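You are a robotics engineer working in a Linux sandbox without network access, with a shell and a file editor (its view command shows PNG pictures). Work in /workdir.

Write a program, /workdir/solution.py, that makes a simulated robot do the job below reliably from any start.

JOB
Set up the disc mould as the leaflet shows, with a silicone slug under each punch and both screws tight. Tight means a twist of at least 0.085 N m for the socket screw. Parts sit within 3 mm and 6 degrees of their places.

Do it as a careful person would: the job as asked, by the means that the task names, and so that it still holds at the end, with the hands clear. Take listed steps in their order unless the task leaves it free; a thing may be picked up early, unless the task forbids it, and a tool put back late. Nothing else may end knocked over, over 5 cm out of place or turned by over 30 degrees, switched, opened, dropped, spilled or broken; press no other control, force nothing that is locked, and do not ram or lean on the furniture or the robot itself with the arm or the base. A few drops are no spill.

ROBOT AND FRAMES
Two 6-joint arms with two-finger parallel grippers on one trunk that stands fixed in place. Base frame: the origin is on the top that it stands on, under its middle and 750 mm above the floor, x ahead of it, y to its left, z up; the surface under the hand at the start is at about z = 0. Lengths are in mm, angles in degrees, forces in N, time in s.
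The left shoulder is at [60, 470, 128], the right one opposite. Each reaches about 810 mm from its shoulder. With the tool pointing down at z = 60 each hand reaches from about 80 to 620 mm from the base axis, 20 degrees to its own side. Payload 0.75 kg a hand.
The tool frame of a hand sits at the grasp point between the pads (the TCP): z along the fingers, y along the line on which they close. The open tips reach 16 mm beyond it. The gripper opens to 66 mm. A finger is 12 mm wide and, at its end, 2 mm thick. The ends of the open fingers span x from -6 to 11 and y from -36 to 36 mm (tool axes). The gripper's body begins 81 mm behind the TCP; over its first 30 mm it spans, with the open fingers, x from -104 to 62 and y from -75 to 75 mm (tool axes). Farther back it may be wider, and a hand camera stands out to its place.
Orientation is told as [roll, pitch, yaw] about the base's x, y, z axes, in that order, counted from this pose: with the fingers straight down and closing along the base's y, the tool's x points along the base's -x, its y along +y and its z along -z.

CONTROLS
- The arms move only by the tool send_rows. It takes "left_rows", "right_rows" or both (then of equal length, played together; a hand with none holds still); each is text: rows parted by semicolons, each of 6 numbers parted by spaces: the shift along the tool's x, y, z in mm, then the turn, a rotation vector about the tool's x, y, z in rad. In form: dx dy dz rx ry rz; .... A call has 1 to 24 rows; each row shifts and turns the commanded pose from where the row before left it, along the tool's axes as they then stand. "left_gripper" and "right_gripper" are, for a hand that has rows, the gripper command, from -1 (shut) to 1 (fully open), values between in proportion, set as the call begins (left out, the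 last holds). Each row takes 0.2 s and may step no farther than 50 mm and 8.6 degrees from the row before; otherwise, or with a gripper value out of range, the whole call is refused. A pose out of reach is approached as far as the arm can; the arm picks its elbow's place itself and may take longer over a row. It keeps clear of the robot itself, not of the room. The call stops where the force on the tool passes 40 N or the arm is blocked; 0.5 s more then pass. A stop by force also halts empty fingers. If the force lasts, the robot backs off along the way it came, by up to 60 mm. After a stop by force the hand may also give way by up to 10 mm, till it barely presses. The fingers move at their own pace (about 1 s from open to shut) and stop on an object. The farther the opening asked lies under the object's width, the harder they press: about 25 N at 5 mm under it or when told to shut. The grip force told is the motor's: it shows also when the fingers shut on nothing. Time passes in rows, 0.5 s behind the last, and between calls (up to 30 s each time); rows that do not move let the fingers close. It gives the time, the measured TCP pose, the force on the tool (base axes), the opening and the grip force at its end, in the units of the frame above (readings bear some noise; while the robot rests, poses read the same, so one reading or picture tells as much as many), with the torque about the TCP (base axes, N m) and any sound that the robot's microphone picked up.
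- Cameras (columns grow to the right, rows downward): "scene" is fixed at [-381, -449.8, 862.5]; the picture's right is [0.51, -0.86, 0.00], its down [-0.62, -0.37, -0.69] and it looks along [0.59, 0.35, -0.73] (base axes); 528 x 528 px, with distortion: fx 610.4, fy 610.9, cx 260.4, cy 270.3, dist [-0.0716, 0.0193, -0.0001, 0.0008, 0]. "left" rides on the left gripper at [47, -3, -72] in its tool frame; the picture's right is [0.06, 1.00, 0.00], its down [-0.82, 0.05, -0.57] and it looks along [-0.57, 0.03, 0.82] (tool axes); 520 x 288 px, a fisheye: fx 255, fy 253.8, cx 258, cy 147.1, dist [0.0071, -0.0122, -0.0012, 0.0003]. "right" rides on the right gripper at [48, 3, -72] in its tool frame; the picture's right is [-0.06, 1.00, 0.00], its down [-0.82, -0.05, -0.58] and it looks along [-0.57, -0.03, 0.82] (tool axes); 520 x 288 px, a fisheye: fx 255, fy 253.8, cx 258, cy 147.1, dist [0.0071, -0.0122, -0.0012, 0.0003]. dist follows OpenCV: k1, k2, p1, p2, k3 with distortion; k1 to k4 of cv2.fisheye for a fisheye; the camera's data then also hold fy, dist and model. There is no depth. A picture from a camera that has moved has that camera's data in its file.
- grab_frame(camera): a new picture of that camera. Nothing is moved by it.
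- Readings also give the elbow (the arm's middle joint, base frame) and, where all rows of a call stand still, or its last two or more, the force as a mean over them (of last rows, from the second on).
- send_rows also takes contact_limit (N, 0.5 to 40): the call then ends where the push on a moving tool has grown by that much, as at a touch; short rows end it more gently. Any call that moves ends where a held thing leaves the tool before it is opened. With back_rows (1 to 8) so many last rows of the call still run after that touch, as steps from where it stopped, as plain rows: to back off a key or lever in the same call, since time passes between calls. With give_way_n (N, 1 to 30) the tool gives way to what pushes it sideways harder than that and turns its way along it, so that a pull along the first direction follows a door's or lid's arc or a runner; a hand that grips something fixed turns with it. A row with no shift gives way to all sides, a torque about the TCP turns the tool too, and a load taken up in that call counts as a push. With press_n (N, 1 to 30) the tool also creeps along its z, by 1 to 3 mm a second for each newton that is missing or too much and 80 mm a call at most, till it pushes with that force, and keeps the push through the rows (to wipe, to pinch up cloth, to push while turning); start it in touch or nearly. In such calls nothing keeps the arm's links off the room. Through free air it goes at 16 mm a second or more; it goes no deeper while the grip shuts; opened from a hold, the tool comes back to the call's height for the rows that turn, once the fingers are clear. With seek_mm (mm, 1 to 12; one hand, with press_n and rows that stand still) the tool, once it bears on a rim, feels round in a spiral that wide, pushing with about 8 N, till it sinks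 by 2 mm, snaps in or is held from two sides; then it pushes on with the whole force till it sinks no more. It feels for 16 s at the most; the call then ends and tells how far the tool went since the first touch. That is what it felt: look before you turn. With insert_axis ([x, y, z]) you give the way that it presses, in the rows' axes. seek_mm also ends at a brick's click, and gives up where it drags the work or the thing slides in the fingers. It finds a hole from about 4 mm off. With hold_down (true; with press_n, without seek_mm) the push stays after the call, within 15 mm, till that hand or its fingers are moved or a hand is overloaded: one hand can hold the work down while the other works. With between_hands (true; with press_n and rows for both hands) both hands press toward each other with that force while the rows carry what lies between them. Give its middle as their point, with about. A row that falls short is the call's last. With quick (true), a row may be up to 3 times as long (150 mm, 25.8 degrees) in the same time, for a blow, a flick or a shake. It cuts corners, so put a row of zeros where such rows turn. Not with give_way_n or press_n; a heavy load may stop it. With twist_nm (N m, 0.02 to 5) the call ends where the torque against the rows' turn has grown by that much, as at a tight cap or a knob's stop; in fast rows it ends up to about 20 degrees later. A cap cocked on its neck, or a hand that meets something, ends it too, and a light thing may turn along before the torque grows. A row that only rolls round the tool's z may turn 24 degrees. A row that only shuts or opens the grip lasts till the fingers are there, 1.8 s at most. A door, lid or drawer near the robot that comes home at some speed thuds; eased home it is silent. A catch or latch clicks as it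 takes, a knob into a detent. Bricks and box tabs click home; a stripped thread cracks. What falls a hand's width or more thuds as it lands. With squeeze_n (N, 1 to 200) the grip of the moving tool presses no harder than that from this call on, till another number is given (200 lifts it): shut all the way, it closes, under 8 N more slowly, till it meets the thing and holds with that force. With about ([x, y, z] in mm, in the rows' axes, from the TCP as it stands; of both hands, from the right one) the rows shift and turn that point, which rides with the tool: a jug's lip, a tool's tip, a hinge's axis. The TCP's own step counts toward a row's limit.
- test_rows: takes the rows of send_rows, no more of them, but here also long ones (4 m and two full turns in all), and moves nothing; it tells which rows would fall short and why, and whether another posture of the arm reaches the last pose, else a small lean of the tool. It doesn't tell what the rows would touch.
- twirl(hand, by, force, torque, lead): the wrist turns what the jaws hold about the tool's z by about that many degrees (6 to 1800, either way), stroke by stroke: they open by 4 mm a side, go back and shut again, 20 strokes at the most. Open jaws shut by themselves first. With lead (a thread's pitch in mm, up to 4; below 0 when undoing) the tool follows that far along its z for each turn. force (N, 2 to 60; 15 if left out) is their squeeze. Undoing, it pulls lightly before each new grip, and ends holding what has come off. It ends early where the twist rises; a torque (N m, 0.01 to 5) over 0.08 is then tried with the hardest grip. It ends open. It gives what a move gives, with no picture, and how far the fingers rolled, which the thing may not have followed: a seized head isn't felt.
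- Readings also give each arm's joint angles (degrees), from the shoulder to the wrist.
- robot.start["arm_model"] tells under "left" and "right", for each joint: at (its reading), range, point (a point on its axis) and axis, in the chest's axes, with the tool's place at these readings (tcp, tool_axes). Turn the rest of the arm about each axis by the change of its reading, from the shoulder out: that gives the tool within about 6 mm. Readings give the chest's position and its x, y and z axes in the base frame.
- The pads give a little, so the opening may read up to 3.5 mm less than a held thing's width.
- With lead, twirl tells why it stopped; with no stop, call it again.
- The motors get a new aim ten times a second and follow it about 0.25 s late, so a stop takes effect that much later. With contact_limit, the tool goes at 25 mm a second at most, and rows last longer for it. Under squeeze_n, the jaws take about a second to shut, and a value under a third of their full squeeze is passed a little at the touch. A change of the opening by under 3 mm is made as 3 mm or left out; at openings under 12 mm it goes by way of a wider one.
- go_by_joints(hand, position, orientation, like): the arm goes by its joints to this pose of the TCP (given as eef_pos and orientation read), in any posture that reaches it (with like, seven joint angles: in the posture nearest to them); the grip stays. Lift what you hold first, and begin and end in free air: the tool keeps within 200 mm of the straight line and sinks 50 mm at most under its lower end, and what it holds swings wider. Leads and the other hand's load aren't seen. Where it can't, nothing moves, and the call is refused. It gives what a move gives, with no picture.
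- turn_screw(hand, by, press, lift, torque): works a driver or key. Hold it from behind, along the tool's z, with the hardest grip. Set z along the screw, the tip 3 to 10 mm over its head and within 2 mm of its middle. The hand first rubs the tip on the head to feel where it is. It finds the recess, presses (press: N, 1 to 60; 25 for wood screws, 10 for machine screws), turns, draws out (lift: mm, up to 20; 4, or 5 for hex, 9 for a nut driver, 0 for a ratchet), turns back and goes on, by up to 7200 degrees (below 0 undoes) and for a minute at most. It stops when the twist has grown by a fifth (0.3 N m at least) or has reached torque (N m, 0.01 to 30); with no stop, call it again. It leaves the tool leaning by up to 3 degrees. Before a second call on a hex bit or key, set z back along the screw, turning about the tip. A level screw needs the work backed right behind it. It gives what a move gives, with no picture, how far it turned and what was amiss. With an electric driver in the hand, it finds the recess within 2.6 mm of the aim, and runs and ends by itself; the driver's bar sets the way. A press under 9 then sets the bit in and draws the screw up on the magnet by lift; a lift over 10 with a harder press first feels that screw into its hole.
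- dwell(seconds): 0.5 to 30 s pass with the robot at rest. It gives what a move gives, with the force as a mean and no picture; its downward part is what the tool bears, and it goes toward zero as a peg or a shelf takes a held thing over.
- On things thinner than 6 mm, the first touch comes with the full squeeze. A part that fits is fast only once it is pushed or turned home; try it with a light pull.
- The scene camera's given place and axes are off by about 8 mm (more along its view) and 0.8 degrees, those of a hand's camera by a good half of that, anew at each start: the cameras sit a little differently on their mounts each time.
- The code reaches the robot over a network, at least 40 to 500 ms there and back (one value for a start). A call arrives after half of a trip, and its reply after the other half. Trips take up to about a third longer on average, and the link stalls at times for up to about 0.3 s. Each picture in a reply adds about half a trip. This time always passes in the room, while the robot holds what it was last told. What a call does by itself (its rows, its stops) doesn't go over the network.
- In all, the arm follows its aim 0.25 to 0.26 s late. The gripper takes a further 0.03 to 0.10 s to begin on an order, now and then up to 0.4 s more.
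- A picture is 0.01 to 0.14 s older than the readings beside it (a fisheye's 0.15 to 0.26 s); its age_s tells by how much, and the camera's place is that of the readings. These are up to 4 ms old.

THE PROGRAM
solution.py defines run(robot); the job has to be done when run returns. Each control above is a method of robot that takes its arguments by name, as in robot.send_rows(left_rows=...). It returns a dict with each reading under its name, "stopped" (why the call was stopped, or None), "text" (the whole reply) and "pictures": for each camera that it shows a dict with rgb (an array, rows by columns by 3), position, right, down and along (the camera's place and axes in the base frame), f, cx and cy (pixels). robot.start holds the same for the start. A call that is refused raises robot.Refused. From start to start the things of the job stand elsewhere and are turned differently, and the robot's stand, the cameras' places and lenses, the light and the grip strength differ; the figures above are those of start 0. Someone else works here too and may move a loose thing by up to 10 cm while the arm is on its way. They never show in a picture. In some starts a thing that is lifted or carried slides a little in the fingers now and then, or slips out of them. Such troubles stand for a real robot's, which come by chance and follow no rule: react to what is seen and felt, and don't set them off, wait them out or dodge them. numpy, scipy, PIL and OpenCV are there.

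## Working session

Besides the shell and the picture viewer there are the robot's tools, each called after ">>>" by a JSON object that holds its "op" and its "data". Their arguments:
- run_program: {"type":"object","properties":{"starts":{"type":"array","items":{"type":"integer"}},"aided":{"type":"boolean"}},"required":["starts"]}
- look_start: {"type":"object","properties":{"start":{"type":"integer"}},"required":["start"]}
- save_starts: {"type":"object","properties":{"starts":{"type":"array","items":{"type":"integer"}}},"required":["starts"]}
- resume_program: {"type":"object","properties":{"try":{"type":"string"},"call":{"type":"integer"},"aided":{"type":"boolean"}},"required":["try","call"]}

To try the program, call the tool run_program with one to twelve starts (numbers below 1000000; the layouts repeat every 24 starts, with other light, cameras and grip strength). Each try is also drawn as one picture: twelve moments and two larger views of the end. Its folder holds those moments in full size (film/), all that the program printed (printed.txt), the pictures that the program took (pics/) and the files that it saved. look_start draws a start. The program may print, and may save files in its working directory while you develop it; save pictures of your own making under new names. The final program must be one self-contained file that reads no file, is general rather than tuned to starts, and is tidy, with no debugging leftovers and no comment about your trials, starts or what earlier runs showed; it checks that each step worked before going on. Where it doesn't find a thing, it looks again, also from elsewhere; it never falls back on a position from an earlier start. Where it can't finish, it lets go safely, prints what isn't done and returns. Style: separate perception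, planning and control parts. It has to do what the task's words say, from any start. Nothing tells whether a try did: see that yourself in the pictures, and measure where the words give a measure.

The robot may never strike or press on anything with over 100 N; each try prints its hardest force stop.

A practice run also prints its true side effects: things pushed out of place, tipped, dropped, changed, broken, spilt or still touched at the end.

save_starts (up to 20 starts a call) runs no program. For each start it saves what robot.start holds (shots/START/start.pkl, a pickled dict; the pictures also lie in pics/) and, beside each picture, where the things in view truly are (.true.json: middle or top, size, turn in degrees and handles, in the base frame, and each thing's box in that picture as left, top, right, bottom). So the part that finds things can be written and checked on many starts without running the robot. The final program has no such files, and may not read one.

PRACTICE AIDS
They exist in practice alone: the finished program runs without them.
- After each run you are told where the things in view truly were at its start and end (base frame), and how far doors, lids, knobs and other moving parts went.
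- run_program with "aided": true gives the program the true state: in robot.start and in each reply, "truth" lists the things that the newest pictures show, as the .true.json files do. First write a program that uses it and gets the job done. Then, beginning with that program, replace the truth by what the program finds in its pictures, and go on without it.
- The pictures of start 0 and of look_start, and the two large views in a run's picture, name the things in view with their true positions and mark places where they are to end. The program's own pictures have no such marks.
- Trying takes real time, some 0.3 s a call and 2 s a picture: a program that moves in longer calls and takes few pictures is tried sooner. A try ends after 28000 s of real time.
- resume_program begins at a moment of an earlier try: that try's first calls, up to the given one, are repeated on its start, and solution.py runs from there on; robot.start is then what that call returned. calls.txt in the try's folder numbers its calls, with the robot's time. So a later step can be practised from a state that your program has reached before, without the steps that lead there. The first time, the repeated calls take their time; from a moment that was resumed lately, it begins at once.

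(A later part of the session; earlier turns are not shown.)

```bash
cd /workdir; cat src/60_fitter.py
```

```text
# ======================================================================================================
# Control: going about, and looking round
# ======================================================================================================

class Hands:
    """Both hands. One is at work while the other is parked."""

    def __init__(self, robot, bench):
        self.bench = bench
        self.of = {side: Hand(robot, side, bench.calibration) for side in SIDES}
        self.at_work = None

    @property
    def carrier(self):
        """The hand that holds a part, if one does."""
        return next((hand for hand in self.of.values() if hand.held), None)

    def use(self, side):
        """The hand of this side, with the other one out of its way."""
        if self.at_work and self.at_work.side != side:
            self.park()
        self.at_work = self.of[side]
        return self.at_work

    def space(self, obstacles):
        return Space(self.at_work.side, [*self.bench.things(), *obstacles], self.at_work.opening, self.at_work.held)

    def travel(self, tool, obstacles=()):
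        hand = self.at_work
        path = self.space(obstacles).path(hand.arm.joints(hand.tool), hand.arm.joints(tool))
        hand.swing(*[hand.calibration.joints(hand.side, hand.arm.tool(joints)) for joints in path])

    def park(self):
        if self.at_work:
            self.travel(self.at_work.arm.tool(PARK))
            self.at_work = None

    def withdraw(self):
        """Backs the hand at work away from a trouble, and notes where it has lost a part."""
        hand = self.at_work
        if hand is None:
            return
        hand.relax()
        if hand.held and hand.opening < 2:
            hand.held, self.bench.missed_at = None, carry(hand.tool, PINCH)
        if not hand.held and hand.squeeze > 5:
            hand.set_opening(hand.opening + 14)
        hand.rise(np.clip(150 - hand.tool[2, 3], 0, 45))

    def free(self, tools, least_gap, obstacles=()):
        """Those of these poses at which the hand at work has room."""
        return [tool for tool, gap in zip(tools, self.space(obstacles).postures(tools)[1]) if gap > least_gap]

    def pictures_from(self, tools, obstacles=()):
        for tool in tools:
            self.travel(tool, obstacles)
            yield self.at_work.look()

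    def open_hand(self, side):
        """The hand of this side, with its fingers out of its camera's way."""
        hand = self.use(side)
        if hand.opening < WIDEST_OPENING - 6:
            self.travel(hand.arm.tool(NEAR_VIEW + WAIST * np.clip(hand.joints[0], 20, 90)))
            hand.set_opening(WIDEST_OPENING)
        return hand

    def look_over(self, side, shift=0.0):
        """Pictures of all the bench that one hand can see."""
        arm = self.open_hand(side).arm
        return list(self.pictures_from(self.free([arm.tool(joints + WAIST * shift) for joints in SURVEY[side]], 22)))

    def look_at(self, place, side=None):
        """Pictures of a place from near by; with the nearer hand, unless one is named."""
        hand = self.open_hand(side or ("left" if place[1] > 0 else "right"))
        free = (next(iter(self.free(tools, 22)), None) for tools in views_of(hand.arm, place))
        return list(self.pictures_from([tool for tool in free if tool is not None][:4]))


def mount_of(start, side):
    """The camera's pose on the gripper as the robot tells it."""
    data = start["pictures"][side]
    axes = Rotation.from_matrix(np.c_[data["right"], data["down"], data["along"]]).as_matrix()
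    return inv(read_pose(start, side)) @ pose(data["position"], axes)


class Scout:
    """Takes the hand cameras round until the bench's things are known."""

    def __init__(self, hands, start):
        self.hands, self.bench, self.start = hands, hands.bench, start

    def calibrate(self):
        """Finds the cameras' mounts and the bolster. Returns the pictures that it took, for each side."""
        hands, calibration, pictures = self.hands, self.bench.calibration, {}
        calibration.sightings.clear()
        calibration.mounts.clear()
        for side in SIDES:
            pictures[side] = hands.look_over(side)
            calibration.set_mount(side, *fit_mount(pictures[side], mount_of(self.start, side)))
            for picture in pictures[side]:
                picture.mask_fingers(calibration.mount(side))
        for shift in (8, -8, None):
            if self.bench.find_mould(pictures["left"] + pictures["right"]):
                return pictures
            for side in SIDES if shift else ():
                pictures[side] += hands.look_over(side, shift)
        raise Trouble("the bolster is not in sight")

    def survey(self):
        """Calibrates the arms and finds everything."""
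        bench = self.bench
        for hand in self.hands.of.values():
            if hand is not self.hands.at_work:
                hand.swing(PARK)
        pictures = self.calibrate()
        bench.find_rack(pictures["right"])
        bench.find_leaflet(pictures["left"] + pictures["right"])
        for side in SIDES[::-1]:
            close = self.hands.look_at(bench.mould.place, side)
            bench.learn_from(bench.mould, close + pictures[side])
            pictures[side] += close
        if bench.rack:
            bench.learn_from(bench.rack, pictures["right"])
        for shape in (RETAINER, PRESS_PLATE):
            bench.find_spares(shape, 1, pictures["left"])
            for plate in bench.spares(shape):
                bench.learn_from(plate, pictures["left"])
        bench.find_leaflet(pictures["left"] + pictures["right"])
        bench.find_key(pictures["right"])
        for shape in (INSERT, PUNCH, SLUG):
            bench.find_spares(shape, len(POCKETS), pictures[HANDLING[shape].side])

    def provide(self, shape, count):
        """Looks for parts of a shape while fewer than this count are known: where one was last missed, then all over."""
        bench, (first, second) = self.bench, sides_for(shape)

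        def lacking():
            return len(bench.spares(shape)) < count

        def examine(place):
            pictures = self.hands.look_at(place)
            if shape in RACKED:
                bench.find_in_rack(shape, pictures)
            if lacking():
                bench.find_near(shape, place, pictures)

        missed_at, bench.missed_at = bench.missed_at, None
        if lacking() and missed_at is not None:
            examine(missed_at)
        for side, shift in ((first, 0), (second, 0), (first, 9)):
            if not lacking():
                return
            pictures = self.hands.look_over(side, shift)
            if shape in RACKED:
                bench.find_in_rack(shape, pictures)
            else:
                bench.find_spares(shape, count, pictures, least_support=0.2)
            for suspect in bench.suspects(shape, pictures)[:2] if lacking() and pictures else ():
                if lacking():
                    examine(suspect)
        if not bench.spares(shape):
            raise Absent(f"no {shape.name} is in sight")

    def search_mould(self):
        """Looks for the mould with an empty hand, while the other keeps what it holds."""
        sides = [side for side, hand in self.hands.of.items() if not hand.held]
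        if not any(self.bench.find_mould_again(self.hands.look_over(side, shift)) for shift in (0, 9) for side in sides):
            raise MouldMoved("the mould is not in sight")

    def pictures_over(self, point, obstacle):
        """Yields close pictures of a point of the mould, by the hand at work if that has room there."""
        hands = self.hands
        for side in sorted(SIDES, key=lambda side: hands.of[side] is not hands.at_work):
            tools = hands.free(views_over(hands.use(side).arm, point), 6, [obstacle])
            yield from hands.pictures_from(tools, [obstacle])
            if len(tools) > 1:
                return

    def inspect(self, seat, felt):
        """Looks into a seat. Returns whether its part is home, and else the part, if it sits there high or cocked.

        That the hand has just felt the part go home counts as much as one picture.
        """
        bench, member = self.bench, Thing(seat.shape, seat.at(seat.home))
        highest = Thing(seat.shape, bench.mould.pose @ seat.at(seat.home if felt else seat.rim))
        top = carry(bench.mould.pose, (*seat.place, max(seat.home + seat.shape.height, seat.rim)))
        votes, sightings = int(felt), []
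        for picture in itertools.chain([self.hands.at_work.look()] if felt else [], self.pictures_over(top, highest)):
            mould = bench.see_mould_with(picture, member)
            if mould is not None:
                sightings.append((picture, mould))
                votes += bench.judge(picture, mould, member, felt)
            if votes > 1:
                return True, None
        if not sightings and not felt:
            raise MouldMoved("the mould is not where it was")
        seen = bench.see_cocked(sightings, member, seat.rim - seat.home + 3)
        if seen is None:
            return votes > 0, None
        home = norm(seen[:3, 3] - member.place) < 3 and tilt_of(seen) < 6
        return home, None if home else Thing(seat.shape, sightings[-1][1] @ seen)

    def measure(self, seat):
        """The pose, in the mould's frame, of the plate on top: the median of views of the bolster's free end."""
        bench, plate = self.bench, Thing(seat.shape, seat.at(seat.home))
        self.hands.open_hand("left" if bench.mould.pose[1, 0] > 0 else "right")
        end = carry(bench.mould.pose, (*THERMOMETER_HOLE, seat.home - 10))
        pictures = self.pictures_over(end, Thing(seat.shape, bench.mould.pose @ plate.pose))
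        poses = [seen for seen in (bench.see_play(picture, plate) for picture in pictures) if seen is not None]
        return sorted(poses, key=lambda seen: norm(seen[:3, 3] - plate.place))[len(poses) // 2] if poses else None


# ======================================================================================================
# Control: taking, setting in, tightening
# ======================================================================================================

class Fitter:
    """Handles the parts."""

    # Where the foot is aimed, from the hole as seen, at one attempt after another.
    AIMS = ((0, 0), (0, 0), *ring(0, 0, 0, 1.2, 4)[0][:, :2], (0, 0), *ring(0, 0, 0, 2.2, 6)[0][:, :2])
    SNUG_TWIST, TIGHT_TWIST = 0.06, 0.085

    def __init__(self, hands):
        self.hands, self.bench = hands, hands.bench
        self.failed_grasps = []
        self.was_at_seat = False

    def take(self, seat, parts, look=True):
        """Takes one of these parts for a seat and lifts it."""
        self.grip(seat, parts, look)
        self.hands.at_work.rise(LIFT)

    def grip(self, seat, parts, look=True):
        """Shuts the fingers on one of these parts. Returns the pose at which it was seen."""
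        bench, shape = self.bench, seat.shape
        grasp = Route(bench, seat, self.failed_grasps).grasp(parts)
        self.failed_grasps.append(grasp)
        hand, part, (part_tool, width) = self.hands.use(grasp.side), grasp.part, grip_on(shape, grasp.lean)
        seen, over = bench.pose_of(part), overhang(shape, inv(part_tool))
        note(' take', shape.name, grasp.side, grasp.lean, grasp.spin, seen[:3, 3], round(tilt_of(seen)))  #DEV
        hand.set_opening(grasp.opening)
        self.hands.travel(drawn_back(grasp.tool(seen), over + HOVER))
        if look:
            seen = bench.see_spare(hand.look(), part)
        if look and seen is not None:
            hand.slide(drawn_back(grasp.tool(seen), over + 6))
            seen = bench.see_spare(hand.look(), part, seen)
        if seen is None:
            bench.refute(part)
            raise Absent(f"the {shape.name} is not where it was")
        tool, frame = grasp.tool(seen), grasp.frame(seen)
        hand.slide(tool, 6)
        if all(hand.home_in(carry(tool, PINCH)) > tolerance for tolerance in (3.0, 3.5)):
            raise Trouble(f"the fingers do not get to the {shape.name}")
        hand.set_opening(0)
        note('  shut', hand.opening, hand.squeeze, carry(hand.tool, PINCH) - carry(tool, PINCH))  #DEV
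        if not hand.grips(width):
            bench.refute(part)
            raise Absent(f"the fingers have missed the {shape.name}")
        bench.forget(part)
        self.failed_grasps.remove(grasp)
        in_hand = shifted(inv(tool) @ frame, (carry(inv(hand.tool) @ tool, PINCH) - PINCH) * (1, 0, 1))
        hand.held = Held(shape, in_hand, width)
        return seen

    def see_held(self, picture):
        hand = self.hands.at_work
        if hand.opening < 2:
            raise Trouble(f"the {hand.held.shape.name} has slipped out")
        if self.bench.see_held(picture, hand.held) < 0.35 or not hand.grips(hand.held.width):
            raise Askew(f"the {hand.held.shape.name} lies askew in the hand")

    def see_hole(self, seat, mould=None):
        """Looks at the held part and at the mould. Returns the mould's pose as it suits this seat."""
        bench, hand = self.bench, self.hands.at_work
        picture = hand.look()
        self.see_held(picture)
        blockers = [hand.held.seen_from(bench.calibration.mount(hand.side))]
        seen = bench.see_holder(picture, bench.mould, blockers, mould)
        if seen is None:
            if mould is None:
                raise MouldMoved("the mould is not where it was")
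            return mould
        hole = seat.at(seat.rim)[:3, 3]
        rim = carry(seen, hole)
        for member in bench.mould.members:
            if seat.opens_in(member):
                fit = bench.see_member(picture, seen, member, blockers)
                note('  target %.2f %.2f' % (fit.score, fit.seen), carry(fit.pose @ inv(member.pose), hole) - hole)  #DEV
                rim = carry(seen @ fit.pose @ inv(member.pose), hole)
        level = upright(seen)
        return shifted(level, rim - carry(level, hole))

    def beside(self, tool):
        """A pose next to this one, which shows what a held plate hides."""
        options = [shifted(tool, tool[:3, 1] * shift) for shift in (-52, 52)]
        return options[np.argmax(self.hands.space(()).postures(options)[1])]

    def bring_in(self, seat):
        """Carries the held part to its seat and feels its foot into the hole. Returns the probe and the mould's pose."""
        bench, hand = self.bench, self.hands.use(self.hands.carrier.side)
        self.see_held(hand.look())
        held, planned = hand.held, hand.held.pose
        cost, spin = plan_seating(bench, hand.side, seat, planned, held.width, short=1.4)
        if not np.isfinite(cost):
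            raise Askew(f"this grasp of the {seat.shape.name} does not suit its seat")

        def part_over(mould, gap):
            if tilt_of(inv(planned) @ held.pose) > 10:
                raise Trouble(f"the {seat.shape.name} has turned in the fingers")
            return mould @ seat.at(seat.rim + gap) @ flat_pose(0, 0, spin)

        flat, over = isinstance(seat.shape, Block), part_over(bench.mould.pose, HOVER) @ inv(held.pose)
        self.hands.travel(self.beside(over) if flat else over)
        self.was_at_seat = True
        mould = self.see_hole(seat)
        if flat:
            hand.slide(part_over(mould, HOVER) @ inv(held.pose))
        probe = Probe(hand)
        for aim in self.AIMS:
            hand.slide(part_over(mould, 10) @ inv(held.pose), 8)
            mould = self.see_hole(seat, mould)
            note('  peck', aim, pose_gap(probe.pose, part_over(mould, 0)) * DEG)  #DEV
            if abs(probe.height - mould[2, 3] - seat.rim - 10) > 5 or tilt_of(probe.pose) > 1.2:
                hand.slide(part_over(mould, 10) @ inv(held.pose), 8)
            if probe.enter(shifted(part_over(mould, 0), (*aim, 0))):
                return probe, mould
            probe.back_off()
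        raise Askew(f"the {seat.shape.name} does not go in")

    def set_in(self, seat):
        """Sets the held part into its seat and lets go. Tells whether it was felt to go home."""
        probe, mould = self.bring_in(seat)
        bottom = carry(mould, (*seat.place, seat.home + seat.fall))
        tolerance, aim = 3.5 if seat.shape is SCREW else 1.5, bottom[2] - (6 if seat.shape is PUNCH else 2)
        probe.sink(aim)
        for radius in (2.0, 4.0, 4.0):
            if probe.height > bottom[2] + tolerance:
                probe.wiggle(radius, 1.0 if isinstance(seat.shape, Block) else 4.0)
                probe.sink(aim)
        if seat.shape is PILLAR and probe.height > bottom[2] + tolerance + 0.5:
            probe.work_in(bottom[2] + 0.5)
        for _ in range(2):
            if probe.height > bottom[2] + (1.2 if seat.shape is SCREW else 4.0):
                probe.centre(bottom)
                probe.sink(aim)
        note('  sunk to %.1f' % (probe.height - mould[2, 3]))  #DEV
        if seat.shape is PUNCH and probe.height < bottom[2] - 4.5:
            raise NoSlug("there is no slug under the punch")
        felt = probe.height < bottom[2] + tolerance + 1 and probe.hand.grips(probe.held.width)
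        if seat.shape is PRESS_PLATE and felt:
            probe.centre(bottom)
        self.let_go()
        return felt

    def shift(self, seat, lying):
        """Moves a plate, which lies at this pose of the mould's frame, to the middle of its seat."""
        seen = self.grip(seat, [Thing(seat.shape, self.bench.mould.pose @ lying)])
        Probe(self.hands.at_work).centre((seen @ inv(lying) @ seat.at(seat.home))[:3, 3])
        self.let_go()

    def let_go(self):
        hand, held = self.hands.at_work, self.hands.at_work.held
        hand.relax()
        hand.set_opening(held.width + HANDLING[held.shape].slack)
        hand.held = None
        hand.rise(overhang(held.shape, held.pose) + HOVER)

    def put_down(self, seat):
        """Puts the held part, which is meant for this seat, on a free place of the bench."""
        hand = self.hands.use(self.hands.carrier.side)
        rest = Route(self.bench, seat).rest(hand.side, hand.held)
        note(' put down', rest[:3, 3], round(tilt_of(rest)), round(lean_of(hand.held.pose)))  #DEV
        self.hands.travel(shifted(rest, UP * (HOVER + 8)) @ inv(hand.held.pose))
        hand.slide(shifted(rest, UP * 9) @ inv(hand.held.pose), 8)
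        probe = Probe(hand)
        probe.sink(rest[2, 3] - 3)
        self.bench.loose.append(Thing(hand.held.shape, on_bench(hand.held.shape, probe.pose)))
        self.let_go()

    def see_screw(self, screw):
        """Where the foot of a screw is that stands in the mould. Its known height rises if it is seen to be higher."""
        picture = self.hands.at_work.look()
        mould = self.bench.see_holder(picture, self.bench.mould)
        if mould is None:
            raise MouldMoved("the mould is not where it was")
        mould = self.bench.see_bolster(picture, mould)
        fit = self.bench.see_member(picture, mould, screw, rise=4.0, tilt=0.4)
        note('  screw %.2f %.2f' % (fit.score, fit.seen), fit.pose[:3, 3] - screw.place, screw.place[2], true_of(Seat(SCREW, screw.place[:2], 0, 0), self.bench))  #DEV
        if fit.score < 0.55:
            return carry(mould, screw.place)
        if fit.pose[2, 3] > screw.place[2] + 1.7:
            screw.place[2] = fit.pose[2, 3]
        return carry(mould, (*fit.pose[:2, 3], screw.place[2]))

    def come_to_screw(self, screw):
        """Brings the better hand over a screw, ready to turn it."""
        mould = self.bench.mould.pose
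        side, first, last = plan_strokes(self.bench.things(without=screw), carry(mould, (*screw.place[:2], SCREW_HOME)))
        hand = self.hands.use(side)
        note(' turn', side, first, last)  #DEV
        hand.set_opening(TURNING_OPENING + 6)
        self.hands.travel(turning_pose(carry(mould, screw.place) + UP * HOVER, first))
        return Turner(hand, self.see_screw(screw), first, last)

    def look_again(self, turner, screw):
        turner.hand.slide(shifted(turner.start, UP * 15), 8)
        turner.foot = self.see_screw(screw)

    def run_down(self, turner, screw, height):
        """Turns a screw until it is seen to be down to a height."""
        for _ in range(4):
            for _ in range(min(int(np.ceil((screw.place[2] - height) / turner.advance)), 5)):
                turner.stroke(Turner.QUICK)
                drop = min(turner.advance, screw.place[2] - SCREW_HOME)
                screw.place[2] -= drop
                turner.foot = turner.foot - UP * drop
            self.look_again(turner, screw)
            if screw.place[2] < height + 0.05:
                return
        raise Trouble("the screw does not go down")

    def start_screw(self, screw):
        turner = self.come_to_screw(screw)
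        self.run_down(turner, screw, SCREW_HOME + 3.5)
        turner.hand.rise(HOVER)

    def tighten(self, screw):
        """Runs a screw down and turns on while the fingers slip on its head. Tells whether the twist asked for was felt.

        The screw creeps on under the slipping fingers, and the weaker their squeeze, the more strokes that takes.
        """
        turner = self.come_to_screw(screw)
        self.run_down(turner, screw, SCREW_HOME)
        turner.reaches(self.SNUG_TWIST, 5)
        for count in range(int(np.clip(1.4 * (37 - turner.squeeze), 6, 22))):
            if count % 5 == 0:
                self.look_again(turner, screw)
            turner.stroke(Turner.SLOW)
        tight = turner.reaches(self.TIGHT_TWIST, 4)
        self.look_again(turner, screw)
        if screw.place[2] > SCREW_HOME + 0.05:
            raise Trouble("the screw is not down")
        turner.hand.rise(HOVER)
        return tight
```

```bash
cd /workdir; cat src/26_bench.py
```

```text
# ======================================================================================================
# Perception: what lies where
# ======================================================================================================

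HELD_SPREAD = spread((0.7, 0.3, 0.5), (0.8, 2.0, 1))
SLID_SPREAD = spread((3.0, 0.5, 4.0), (2, 8, 3))
SLIDES = [step_pose((x, 0, z, 0, np.radians(pivot), 0)) for x in (-4, 0, 4) for z in (-3, 0, 3, 7) for pivot in (-10, 0, 10)]


@dataclass(eq=False)
class Holder(Thing):
    """The mould or the rack, with what stands in it. Members are in its frame, and the first is its own body."""
    members: list

    @property
    def whole(self):
        return Stack(tuple(self.members))


@dataclass(eq=False)
class Held(Thing):
    """A thing in the tool's frame. Fits start from its anchor, so that their errors do not add up."""
    width: float

    def __post_init__(self):
        self.anchor = self.as_grasped = self.pose


def upright(matrix, level=None):
    return flat_pose(*matrix[:2, 3], yaw_of(matrix), matrix[2, 3] if level is None else level)


def within(picture, camera, thing):
    """The share of a thing's top that lies in the picture, and not too far off."""
    points = carry(inv(camera) @ thing.pose, thing.shape.face())
    return np.mean(picture.shows(picture.project(points)) & (norm(points, axis=1) < 420))


def shows_ring_in_bore(picture, camera_insert, radius, height):
    """How clearly a picture shows a ring that lies down in an insert's bore, from 0 to 1."""
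    eye, (points, tangents) = inv(camera_insert)[:3, 3], ring(0, 0, height, radius, 48)
    at_mouth = points + (eye - points) * (INSERT.height - height) / (eye[2] - height)
    seen = (norm(at_mouth[:, :2], axis=1) < INSERT.bore - 1) & picture.shows(picture.project(carry(camera_insert, points)))
    if seen.sum() < 8:
        return 0.0
    pixels, normals = pixels_and_normals(picture, camera_insert, points[seen], tangents[seen])
    offsets, strength = picture.edges_across(pixels, normals, 3)
    return (strength * np.exp(-0.5 * offsets ** 2)).max(1).mean()


class Bench:
    """The things on the bench, as the pictures have shown them."""

    def __init__(self, calibration):
        self.calibration = calibration
        self.mould = self.rack = self.leaflet = None
        self.keys = []
        self.slots = [Thing(shape, pose((x, 0, z))) for shape, x, z in RACK_SLOTS]
        self.racked = [Thing(RACK, pose()), *self.slots]
        self.loose = []
        self.mirages = []
        self.searched = defaultdict(list)
        self.missed_at = None

    def things(self, without=None):
        """Everything that is known, in the base frame."""
        joined = [Thing(member.shape, holder.pose @ member.pose) for holder in (self.mould, self.rack) if holder
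                  for member in holder.members if without not in (holder, member)]
        return joined + [thing for thing in (*self.loose, self.leaflet) if thing and thing is not without]

    def blockers(self, camera, without=None):
        return [thing.seen_from(camera) for thing in (*self.things(without), *MAST)]

    def pose_of(self, part):
        return at_rest(part.shape, self.rack.pose @ part.pose if part in self.racked else part.pose)

    def spares(self, shape):
        return [part for part in self.loose + (self.racked if self.rack else []) if part.shape is shape]

    def forget(self, part):
        for known in (self.racked, self.loose):
            if part in known:
                known.remove(part)

    def refute(self, part):
        """Forgets a part that a close look has not borne out. What is refuted twice is not believed again."""
        self.mirages.append(Thing(part.shape, self.pose_of(part)))
        self.missed_at = self.mirages[-1].middle
        self.forget(part)

    def is_mirage(self, thing):
        return sum(old.shape is thing.shape and old.fallen == thing.fallen and norm(old.middle - thing.middle) < 10
                   for old in self.mirages) > 1

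    def fits_of(self, thing, pictures):
        """For each picture that should show a thing, its fit there."""
        pairs = []
        for picture in pictures:
            camera = self.calibration.camera(picture)
            if within(picture, camera, thing) > 0.4:
                blockers = self.blockers(camera, thing)
                fit = fit_resting(picture, camera, thing, spread((4, 4, 2), (0.6, 0.6, 2)), star(4, 3),
                                  COARSE[1:], blockers, thing.whole if isinstance(thing, Holder) else None)
                if not looks_like(picture, thing.shape, fit.pose, blockers):
                    fit.score = min(fit.score, 0.3)
                pairs += [(picture, fit)] * bool(fit.seen > 0.3)
        return pairs

    def candidates(self, shape, pictures, least_support=0.04):
        """Unknown things of one shape that stand on the mat, those that most pictures agree on first."""
        found, others = [], [*self.things(), *MAST]
        for picture in pictures:
            camera = self.calibration.camera(picture)
            for fit in find_loose(picture, camera, shape, others):
                seen = on_bench(shape, camera @ fit.pose)
                found += ([Holder(RACK, seen @ flat_pose(0, 0, half), self.racked) for half in (0, 180)] if shape is RACK
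                          else [Thing(shape, seen)])
        distinct = [a for k, a in enumerate(found) if not self.is_mirage(a)
                    and not any(norm(pose_gap(a.pose, b.pose) * (1, 1, 1, 9, 9, 9)) < 5 for b in found[:k])]
        support = {thing: sum(fit.seen ** 2 * (fit.score - 0.5) for _, fit in self.fits_of(thing, pictures))
                   for thing in distinct}
        ranked = []
        for thing in sorted(distinct, key=lambda thing: -support[thing]):
            apart = max(18, shape.height / 2)
            if support[thing] > least_support and all(norm(thing.middle - other.middle) > apart for other in ranked):
                ranked.append(thing)
        note('cands', shape.name, [(t.middle[:2].round().tolist(), round(tilt_of(t.pose)), round(yaw_of(t.pose)), round(float(support[t]), 2)) for t in ranked])  #DEV
        return ranked

    def learn_from(self, thing, pictures):
        """Calibrates the arms on a flat thing."""
        for picture, fit in self.fits_of(thing, pictures):
            if fit.score > (0.6 if thing is self.rack else 0.75) and fit.seen > 0.45:
                self.calibration.add(picture, fit, thing)

    def find_mould(self, pictures):
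        """Finds the bolster with arms that are not calibrated yet, and takes a first calibration from it."""
        sightings = [(picture, fit) for picture in pictures
                     for fit in find_loose(picture, self.calibration.camera(picture), BOLSTER, list(MAST), rough=True)]
        sightings.sort(key=lambda pair: -pair[1].seen * (pair[1].score - 0.65))
        mould, chosen = None, {}
        for picture, fit in sightings:
            seen = upright(self.calibration.camera(picture) @ fit.pose, 0.0)
            note('bolster', picture.side, '%.2f %.2f' % (fit.score, fit.seen), seen[:2, 3], round(yaw_of(seen)))  #DEV
            mould = mould or Holder(BOLSTER, seen, [Thing(BOLSTER, pose())])
            if abs(wrap(yaw_of(seen) - yaw_of(mould.pose))) < 15 and norm(seen[:3, 3] - mould.place) < 70:
                chosen.setdefault(picture.side, (picture, fit))
        if len(chosen) < len(self.calibration.arms):
            return False
        self.mould = mould
        for picture, fit in chosen.values():
            self.calibration.add(picture, fit, mould)
        return True

    def find_mould_again(self, pictures):
        """Finds the mould, with all that is in it, by its uppermost plate."""
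        plate = [member for member in self.mould.members if isinstance(member.shape, Block)][-1]
        best = (0.08, None)
        for picture in pictures:
            camera = self.calibration.camera(picture)
            for guess in Overhead(picture, camera, plate.place[2] + plate.shape.height, 2.5).matches(plate.shape, 2):
                for half in (0, 180):
                    fit = fit_shape(picture, self.mould.whole, inv(camera) @ guess @ flat_pose(0, 0, half) @ inv(plate.pose),
                                    spread((4, 4, 2), (0.6, 0.6, 3)), COARSE[1:])
                    best = max(best, (fit.seen * (fit.score - 0.6), camera @ fit.pose), key=first_of)
        if best[1] is not None:
            self.mould.pose = upright(best[1], 0.0)
        return best[1] is not None

    def find_leaflet(self, pictures):
        self.leaflet = None
        self.leaflet = fit_leaflet(np.vstack([paper_rim(p, self.calibration.camera(p), self.things()) for p in pictures]))

    def find_rack(self, pictures):
        """Looks for the rack, unless the pictures bear out its known place or do not show that."""
        if self.rack is None or max((fit.score for _, fit in self.fits_of(self.rack, pictures)), default=1) < 0.55:
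            self.rack = None
            self.rack = next(iter(self.candidates(RACK, pictures)), None)

    def find_in_rack(self, shape, pictures):
        """Looks into the rack's slots for this shape that are thought to be empty."""
        self.find_rack(pictures)
        for slot in self.slots:
            if self.rack and slot.shape is shape and slot not in self.racked:
                self.racked.append(slot)
                part = Thing(shape, self.pose_of(slot))
                seen = [self.see_spare(picture, slot) is not None for picture in pictures
                        if within(picture, self.calibration.camera(picture), part) > 0.9]
                if self.is_mirage(part) or sum(seen) <= len(seen) / 2:
                    self.racked.remove(slot)

    def find_spares(self, shape, count, pictures, **options):
        """Makes up the known parts of a shape to this count, as far as the pictures show more."""
        missing = count - len(self.spares(shape))
        if missing > 0:
            self.loose += self.candidates(shape, pictures, **options)[:missing]

    def views(self, pictures, more):
        """Pictures as views of the base frame, in which the known things and some more are blockers."""
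        cameras = [self.calibration.camera(picture) for picture in pictures]
        return [View(picture, camera, self.blockers(camera) + [thing.seen_from(camera) for thing in more])
                for picture, camera in zip(pictures, cameras)]

    def suspects(self, shape, pictures):
        """Places at which a part of this shape may have come to rest, those that were searched least often first."""
        more = [*self.keys, *ARM_FEET.values()]
        views = self.views(pictures, more)
        middle = np.mean([view.camera[:2, 3] for view in views], axis=0)
        places = [thing.middle for thing in self.candidates(shape, pictures, 0.2)]
        places += Search(views, shape, [*self.things(), *MAST, *more]).places(
            np.maximum(middle - 330, BENCH_LOW), np.minimum(middle + 330, BENCH_HIGH), 8)
        note('suspects', shape.name, np.round(places).tolist())  #DEV
        return sorted(places, key=lambda place: sum(norm((place - old)[:2]) < 45 for old in self.searched[shape]))

    def find_near(self, shape, place, pictures):
        """Looks for an unknown part of this shape, in any pose, in close pictures of a place."""
        self.searched[shape].append(place)
        keys = self.keys if shape is SCREW else []
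        part = len(pictures) > 1 and find_astray(self.views(pictures, keys), shape, place, [*self.things(), *MAST, *keys])
        note('near', shape.name, place.round(), len(pictures), part and (part.middle, round(tilt_of(part.pose))))  #DEV
        if part and not self.is_mirage(part):
            self.loose.append(part)

    def find_key(self, pictures):
        self.keys = [Thing(KEY_ROOM, stand.pose) for stand in self.candidates(KEY_STAND, pictures)[:1]]

    def see_holder(self, picture, holder, blockers=(), guess=None):
        """The pose at which a picture shows the mould or the rack; None if it is not near its place.

        Its known place follows if it has been pushed.
        """
        camera = self.calibration.camera(picture)
        guess = inv(camera) @ (holder.pose if guess is None else guess)
        fit = fit_around(picture, holder.whole, guess, spread((2, 2, 2.5), (0.35, 0.35, 0.5)),
                         [pose(UP * z) for z in (0, -3, 3)], COARSE[2:], blockers)
        if fit.score < 0.6 and fit.seen > 0.12:
            fit = fit_around(picture, holder.whole, guess, spread((5, 5, 2.5), (0.35, 0.35, 2.5)), star(7), COARSE, blockers)
        note('  group %s %.2f %.2f' % (holder.shape.name, fit.score, fit.seen), step_of(inv(guess) @ fit.pose) * DEG)  #DEV
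        if fit.score < 0.55 or fit.seen < 0.12:
            return None
        seen = camera @ fit.pose
        if norm(pose_gap(seen, holder.pose) * (1, 1, 0, 0, 0, 80)) > 2.5:
            holder.pose = upright(seen, 0.0)
        return seen

    def see_bolster(self, picture, mould):
        """Refines the mould's pose by the bolster's edges alone, since what lies on it has play."""
        camera = self.calibration.camera(picture)
        guess = inv(camera) @ mould
        others = [Thing(member.shape, guess @ member.pose) for member in self.mould.members[1:]]
        fit = fit_shape(picture, BOLSTER, guess, spread(1.5, (0.3, 0.3, 1)), FINE[1:], others)
        note('  bolster %.2f %d' % (fit.score, fit.points), step_of(inv(guess) @ fit.pose) * DEG)  #DEV
        return camera @ fit.pose if fit.score > 0.55 else mould

    def see_member(self, picture, mould, member, blockers=(), rise=0.0, tilt=0.05):
        """The fit, in the mould's frame, of a part that is in it. It may stand higher by up to rise, and tilt so much."""
        camera_mould = inv(self.calibration.camera(picture)) @ mould
        others = [*blockers, *(Thing(m.shape, camera_mould @ m.pose) for m in self.mould.members if m is not member)]
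        aside = max(0.4, 0.3 * tilt)
        covariance = spread((aside, aside, 0.2 + rise / 3), (tilt, tilt, 0.5))
        leans = [pose()] + [pose(rotation=turn(axis)) for axis in ring(0, 0, 0, np.radians(1.8 * tilt), 5)[0] if tilt > 1]
        offsets = [pose(UP * z) @ lean for z in np.arange(0, rise + 1, 3) for lean in leans]
        fit = fit_around(picture, member.shape, camera_mould @ member.pose, covariance, offsets, FINE[1:], others)
        if rise and not has_its_colour(picture, member.shape, fit.pose, others):
            fit.score = min(fit.score, 0.3)
        fit.pose = inv(camera_mould) @ fit.pose
        return fit

    def see_cocked(self, sightings, member, rise):
        """The pose, in the mould's frame, of a part that may sit high or cocked; None unless the pictures agree on one.

        Sightings are pictures with the mould's pose in each.
        """
        cameras = [inv(mould) @ self.calibration.camera(picture) for picture, mould in sightings]
        views = [View(picture, camera, [other.seen_from(camera) for other in self.mould.members])
                 for (picture, _), camera in zip(sightings, cameras)]
        guesses = [self.see_member(picture, mould, member, rise=rise, tilt=5.0) for picture, mould in sightings]
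        fits = [fit_views(views, member.shape, guess.pose, spread(1.5, 4)) for guess in guesses if guess.score > 0.65]
        note('  cocked', [(round(float(f.score), 2), round(float(f.seen), 2), (pose_gap(f.pose, member.pose) * DEG).round(1).tolist()) for f in guesses + fits])  #DEV
        best = max(fits, key=lambda fit: fit.score, default=Fit(member.pose))
        return best.pose if best.score > (0.68 if member.shape is SLUG else 0.52) and best.seen > 0.4 else None

    def see_play(self, picture, plate):
        """The pose, in the mould's frame, of the plate that lies on top of it; None unless it and the bolster are seen."""
        guess = inv(self.calibration.camera(picture)) @ self.mould.pose @ plate.pose
        top = fit_around(picture, replace(plate.shape, aloft=True), guess, spread((3, 3, 2.5), (0.2, 0.2, 1)),
                         star(3.5), COARSE[2:])
        under = top.pose @ inv(plate.pose)
        blockers = [Thing(member.shape, under @ member.pose) for member in (plate, *self.mould.members[1:])]
        base = fit_around(picture, BOLSTER, under, spread((3, 3, 0.3), (0.05, 0.05, 1)), star(3), FINE, blockers)
        note('  play %.2f %.2f %.2f %d' % (top.score, top.seen, base.score, base.points), pose_gap(inv(base.pose) @ top.pose, plate.pose) * DEG, true_play())  #DEV
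        return inv(base.pose) @ top.pose if min(top.score, base.score) > 0.7 and base.points > 20 else None

    def see_slug(self, picture, mould, slug):
        """Above zero if a picture shows the top of a slug down in its insert, below zero if it shows the bare bottom."""
        insert = min((m for m in self.mould.members if m.shape is INSERT), key=lambda m: norm(m.place - slug.place))
        camera_insert = inv(self.calibration.camera(picture)) @ mould @ self.see_member(picture, mould, insert).pose
        eye = inv(camera_insert)[:3, 3] - UP * INSERT.height
        if norm(eye[:2]) > 0.5 * eye[2]:
            return 0.0
        return (shows_ring_in_bore(picture, camera_insert, SLUG_TOP_RADIUS, BORE_BOTTOM + SLUG_THICKNESS)
                - shows_ring_in_bore(picture, camera_insert, INSERT.bore, BORE_BOTTOM))

    def see_mould_with(self, picture, member):
        """The mould's pose in a picture, whether this part is in it or not; None if it is not near its place."""
        filled = self.see_holder(picture, Holder(BOLSTER, self.mould.pose, self.mould.members + [member]))
        return self.see_holder(picture, self.mould) if filled is None else filled

    def judge(self, picture, mould, member, expected):
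        """1 if a picture shows a part at home in the mould, -1 if it shows that it is not, and else 0."""
        if member.shape is SLUG:
            evidence = self.see_slug(picture, mould, member)
            note('  judge slug %.2f' % evidence)  #DEV
            return int(evidence > 0.1) - int(evidence < -0.15)
        fit = self.see_member(picture, mould, member, rise=5.0, tilt=2.0 if member.shape is THERMOMETER else 0.5)
        off = abs(fit.pose[2, 3] - member.place[2])
        note('  judge %.2f %.2f' % (fit.score, fit.seen), pose_gap(fit.pose, member.pose) * DEG)  #DEV
        if fit.seen < 0.25:
            return 0
        return int(fit.score > (0.55 if expected else 0.68) and off < 3) - int(fit.score < 0.52 or off > 4)

    def see_spare(self, picture, part, guess=None):
        """Where a picture shows a part that is still to be set in; None if it is not near its place or the guess."""
        camera, reach = self.calibration.camera(picture), 6.0 if guess is None else 2.0
        if guess is None and part in self.racked:
            rack = self.see_holder(picture, self.rack)
            if rack is not None:
                guess, reach = at_rest(part.shape, rack @ part.pose), 2.0
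        thing = Thing(part.shape, self.pose_of(part) if guess is None else guess)
        blockers, flat = self.blockers(camera, part), isinstance(part.shape, Block)
        fit = fit_resting(picture, camera, thing, spread((reach, reach, 2 if flat else 0.3), (0.3, 0.3, 3)), star(reach),
                          COARSE if reach > 3 else FINE, blockers)
        note('  spare %s %.2f %.2f' % (part.shape.name, fit.score, fit.seen), pose_gap(camera @ fit.pose, thing.pose) * DEG)  #DEV
        coloured = any(test(picture, part.shape, fit.pose, blockers) for test in (has_its_colour, is_not_mat))
        return at_rest(part.shape, camera @ fit.pose) if fit.score > 0.5 and coloured else None

    def see_held(self, picture, held):
        """Updates a held part's pose in the tool's frame. Returns the fit's score.

        A part slides out of the fingers far more readily than into them, so it takes less to believe that, or that
        it has not slid after all.
        """
        mount = self.calibration.mount(picture.side)
        guess, pinch = inv(mount) @ held.anchor, inv(held.anchor) @ pose(PINCH)

        def merit(slid):
            outward = step_of(inv(guess @ pinch) @ slid.pose @ pinch)[2] > 2.2
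            likely = outward or norm(pose_gap(mount @ slid.pose, held.as_grasped)[:3]) < 1.5
            return slid.score - (0.35 if not likely else 0.2 if held.shape is SLUG else 0.08)

        fit = fit_shape(picture, held.shape, guess, spread_in(pinch, HELD_SPREAD), FINE[1:])
        slid = max((fit_shape(picture, held.shape, guess, spread_in(pinch, SLID_SPREAD),
                              start=guess @ pinch @ slide @ inv(pinch)) for slide in SLIDES), key=merit)
        note('  held %.2f %.2f' % (fit.score, fit.seen), step_of(inv(pinch) @ inv(guess) @ fit.pose @ pinch) * DEG, 'slid %.2f' % slid.score, step_of(inv(pinch) @ inv(guess) @ slid.pose @ pinch) * DEG, picture.opening, 'ADOPT' * int(merit(slid) > fit.score))  #DEV
        if merit(slid) > fit.score:
            fit, held.anchor = slid, mount @ slid.pose
        held.pose = mount @ fit.pose
        return fit.score
```

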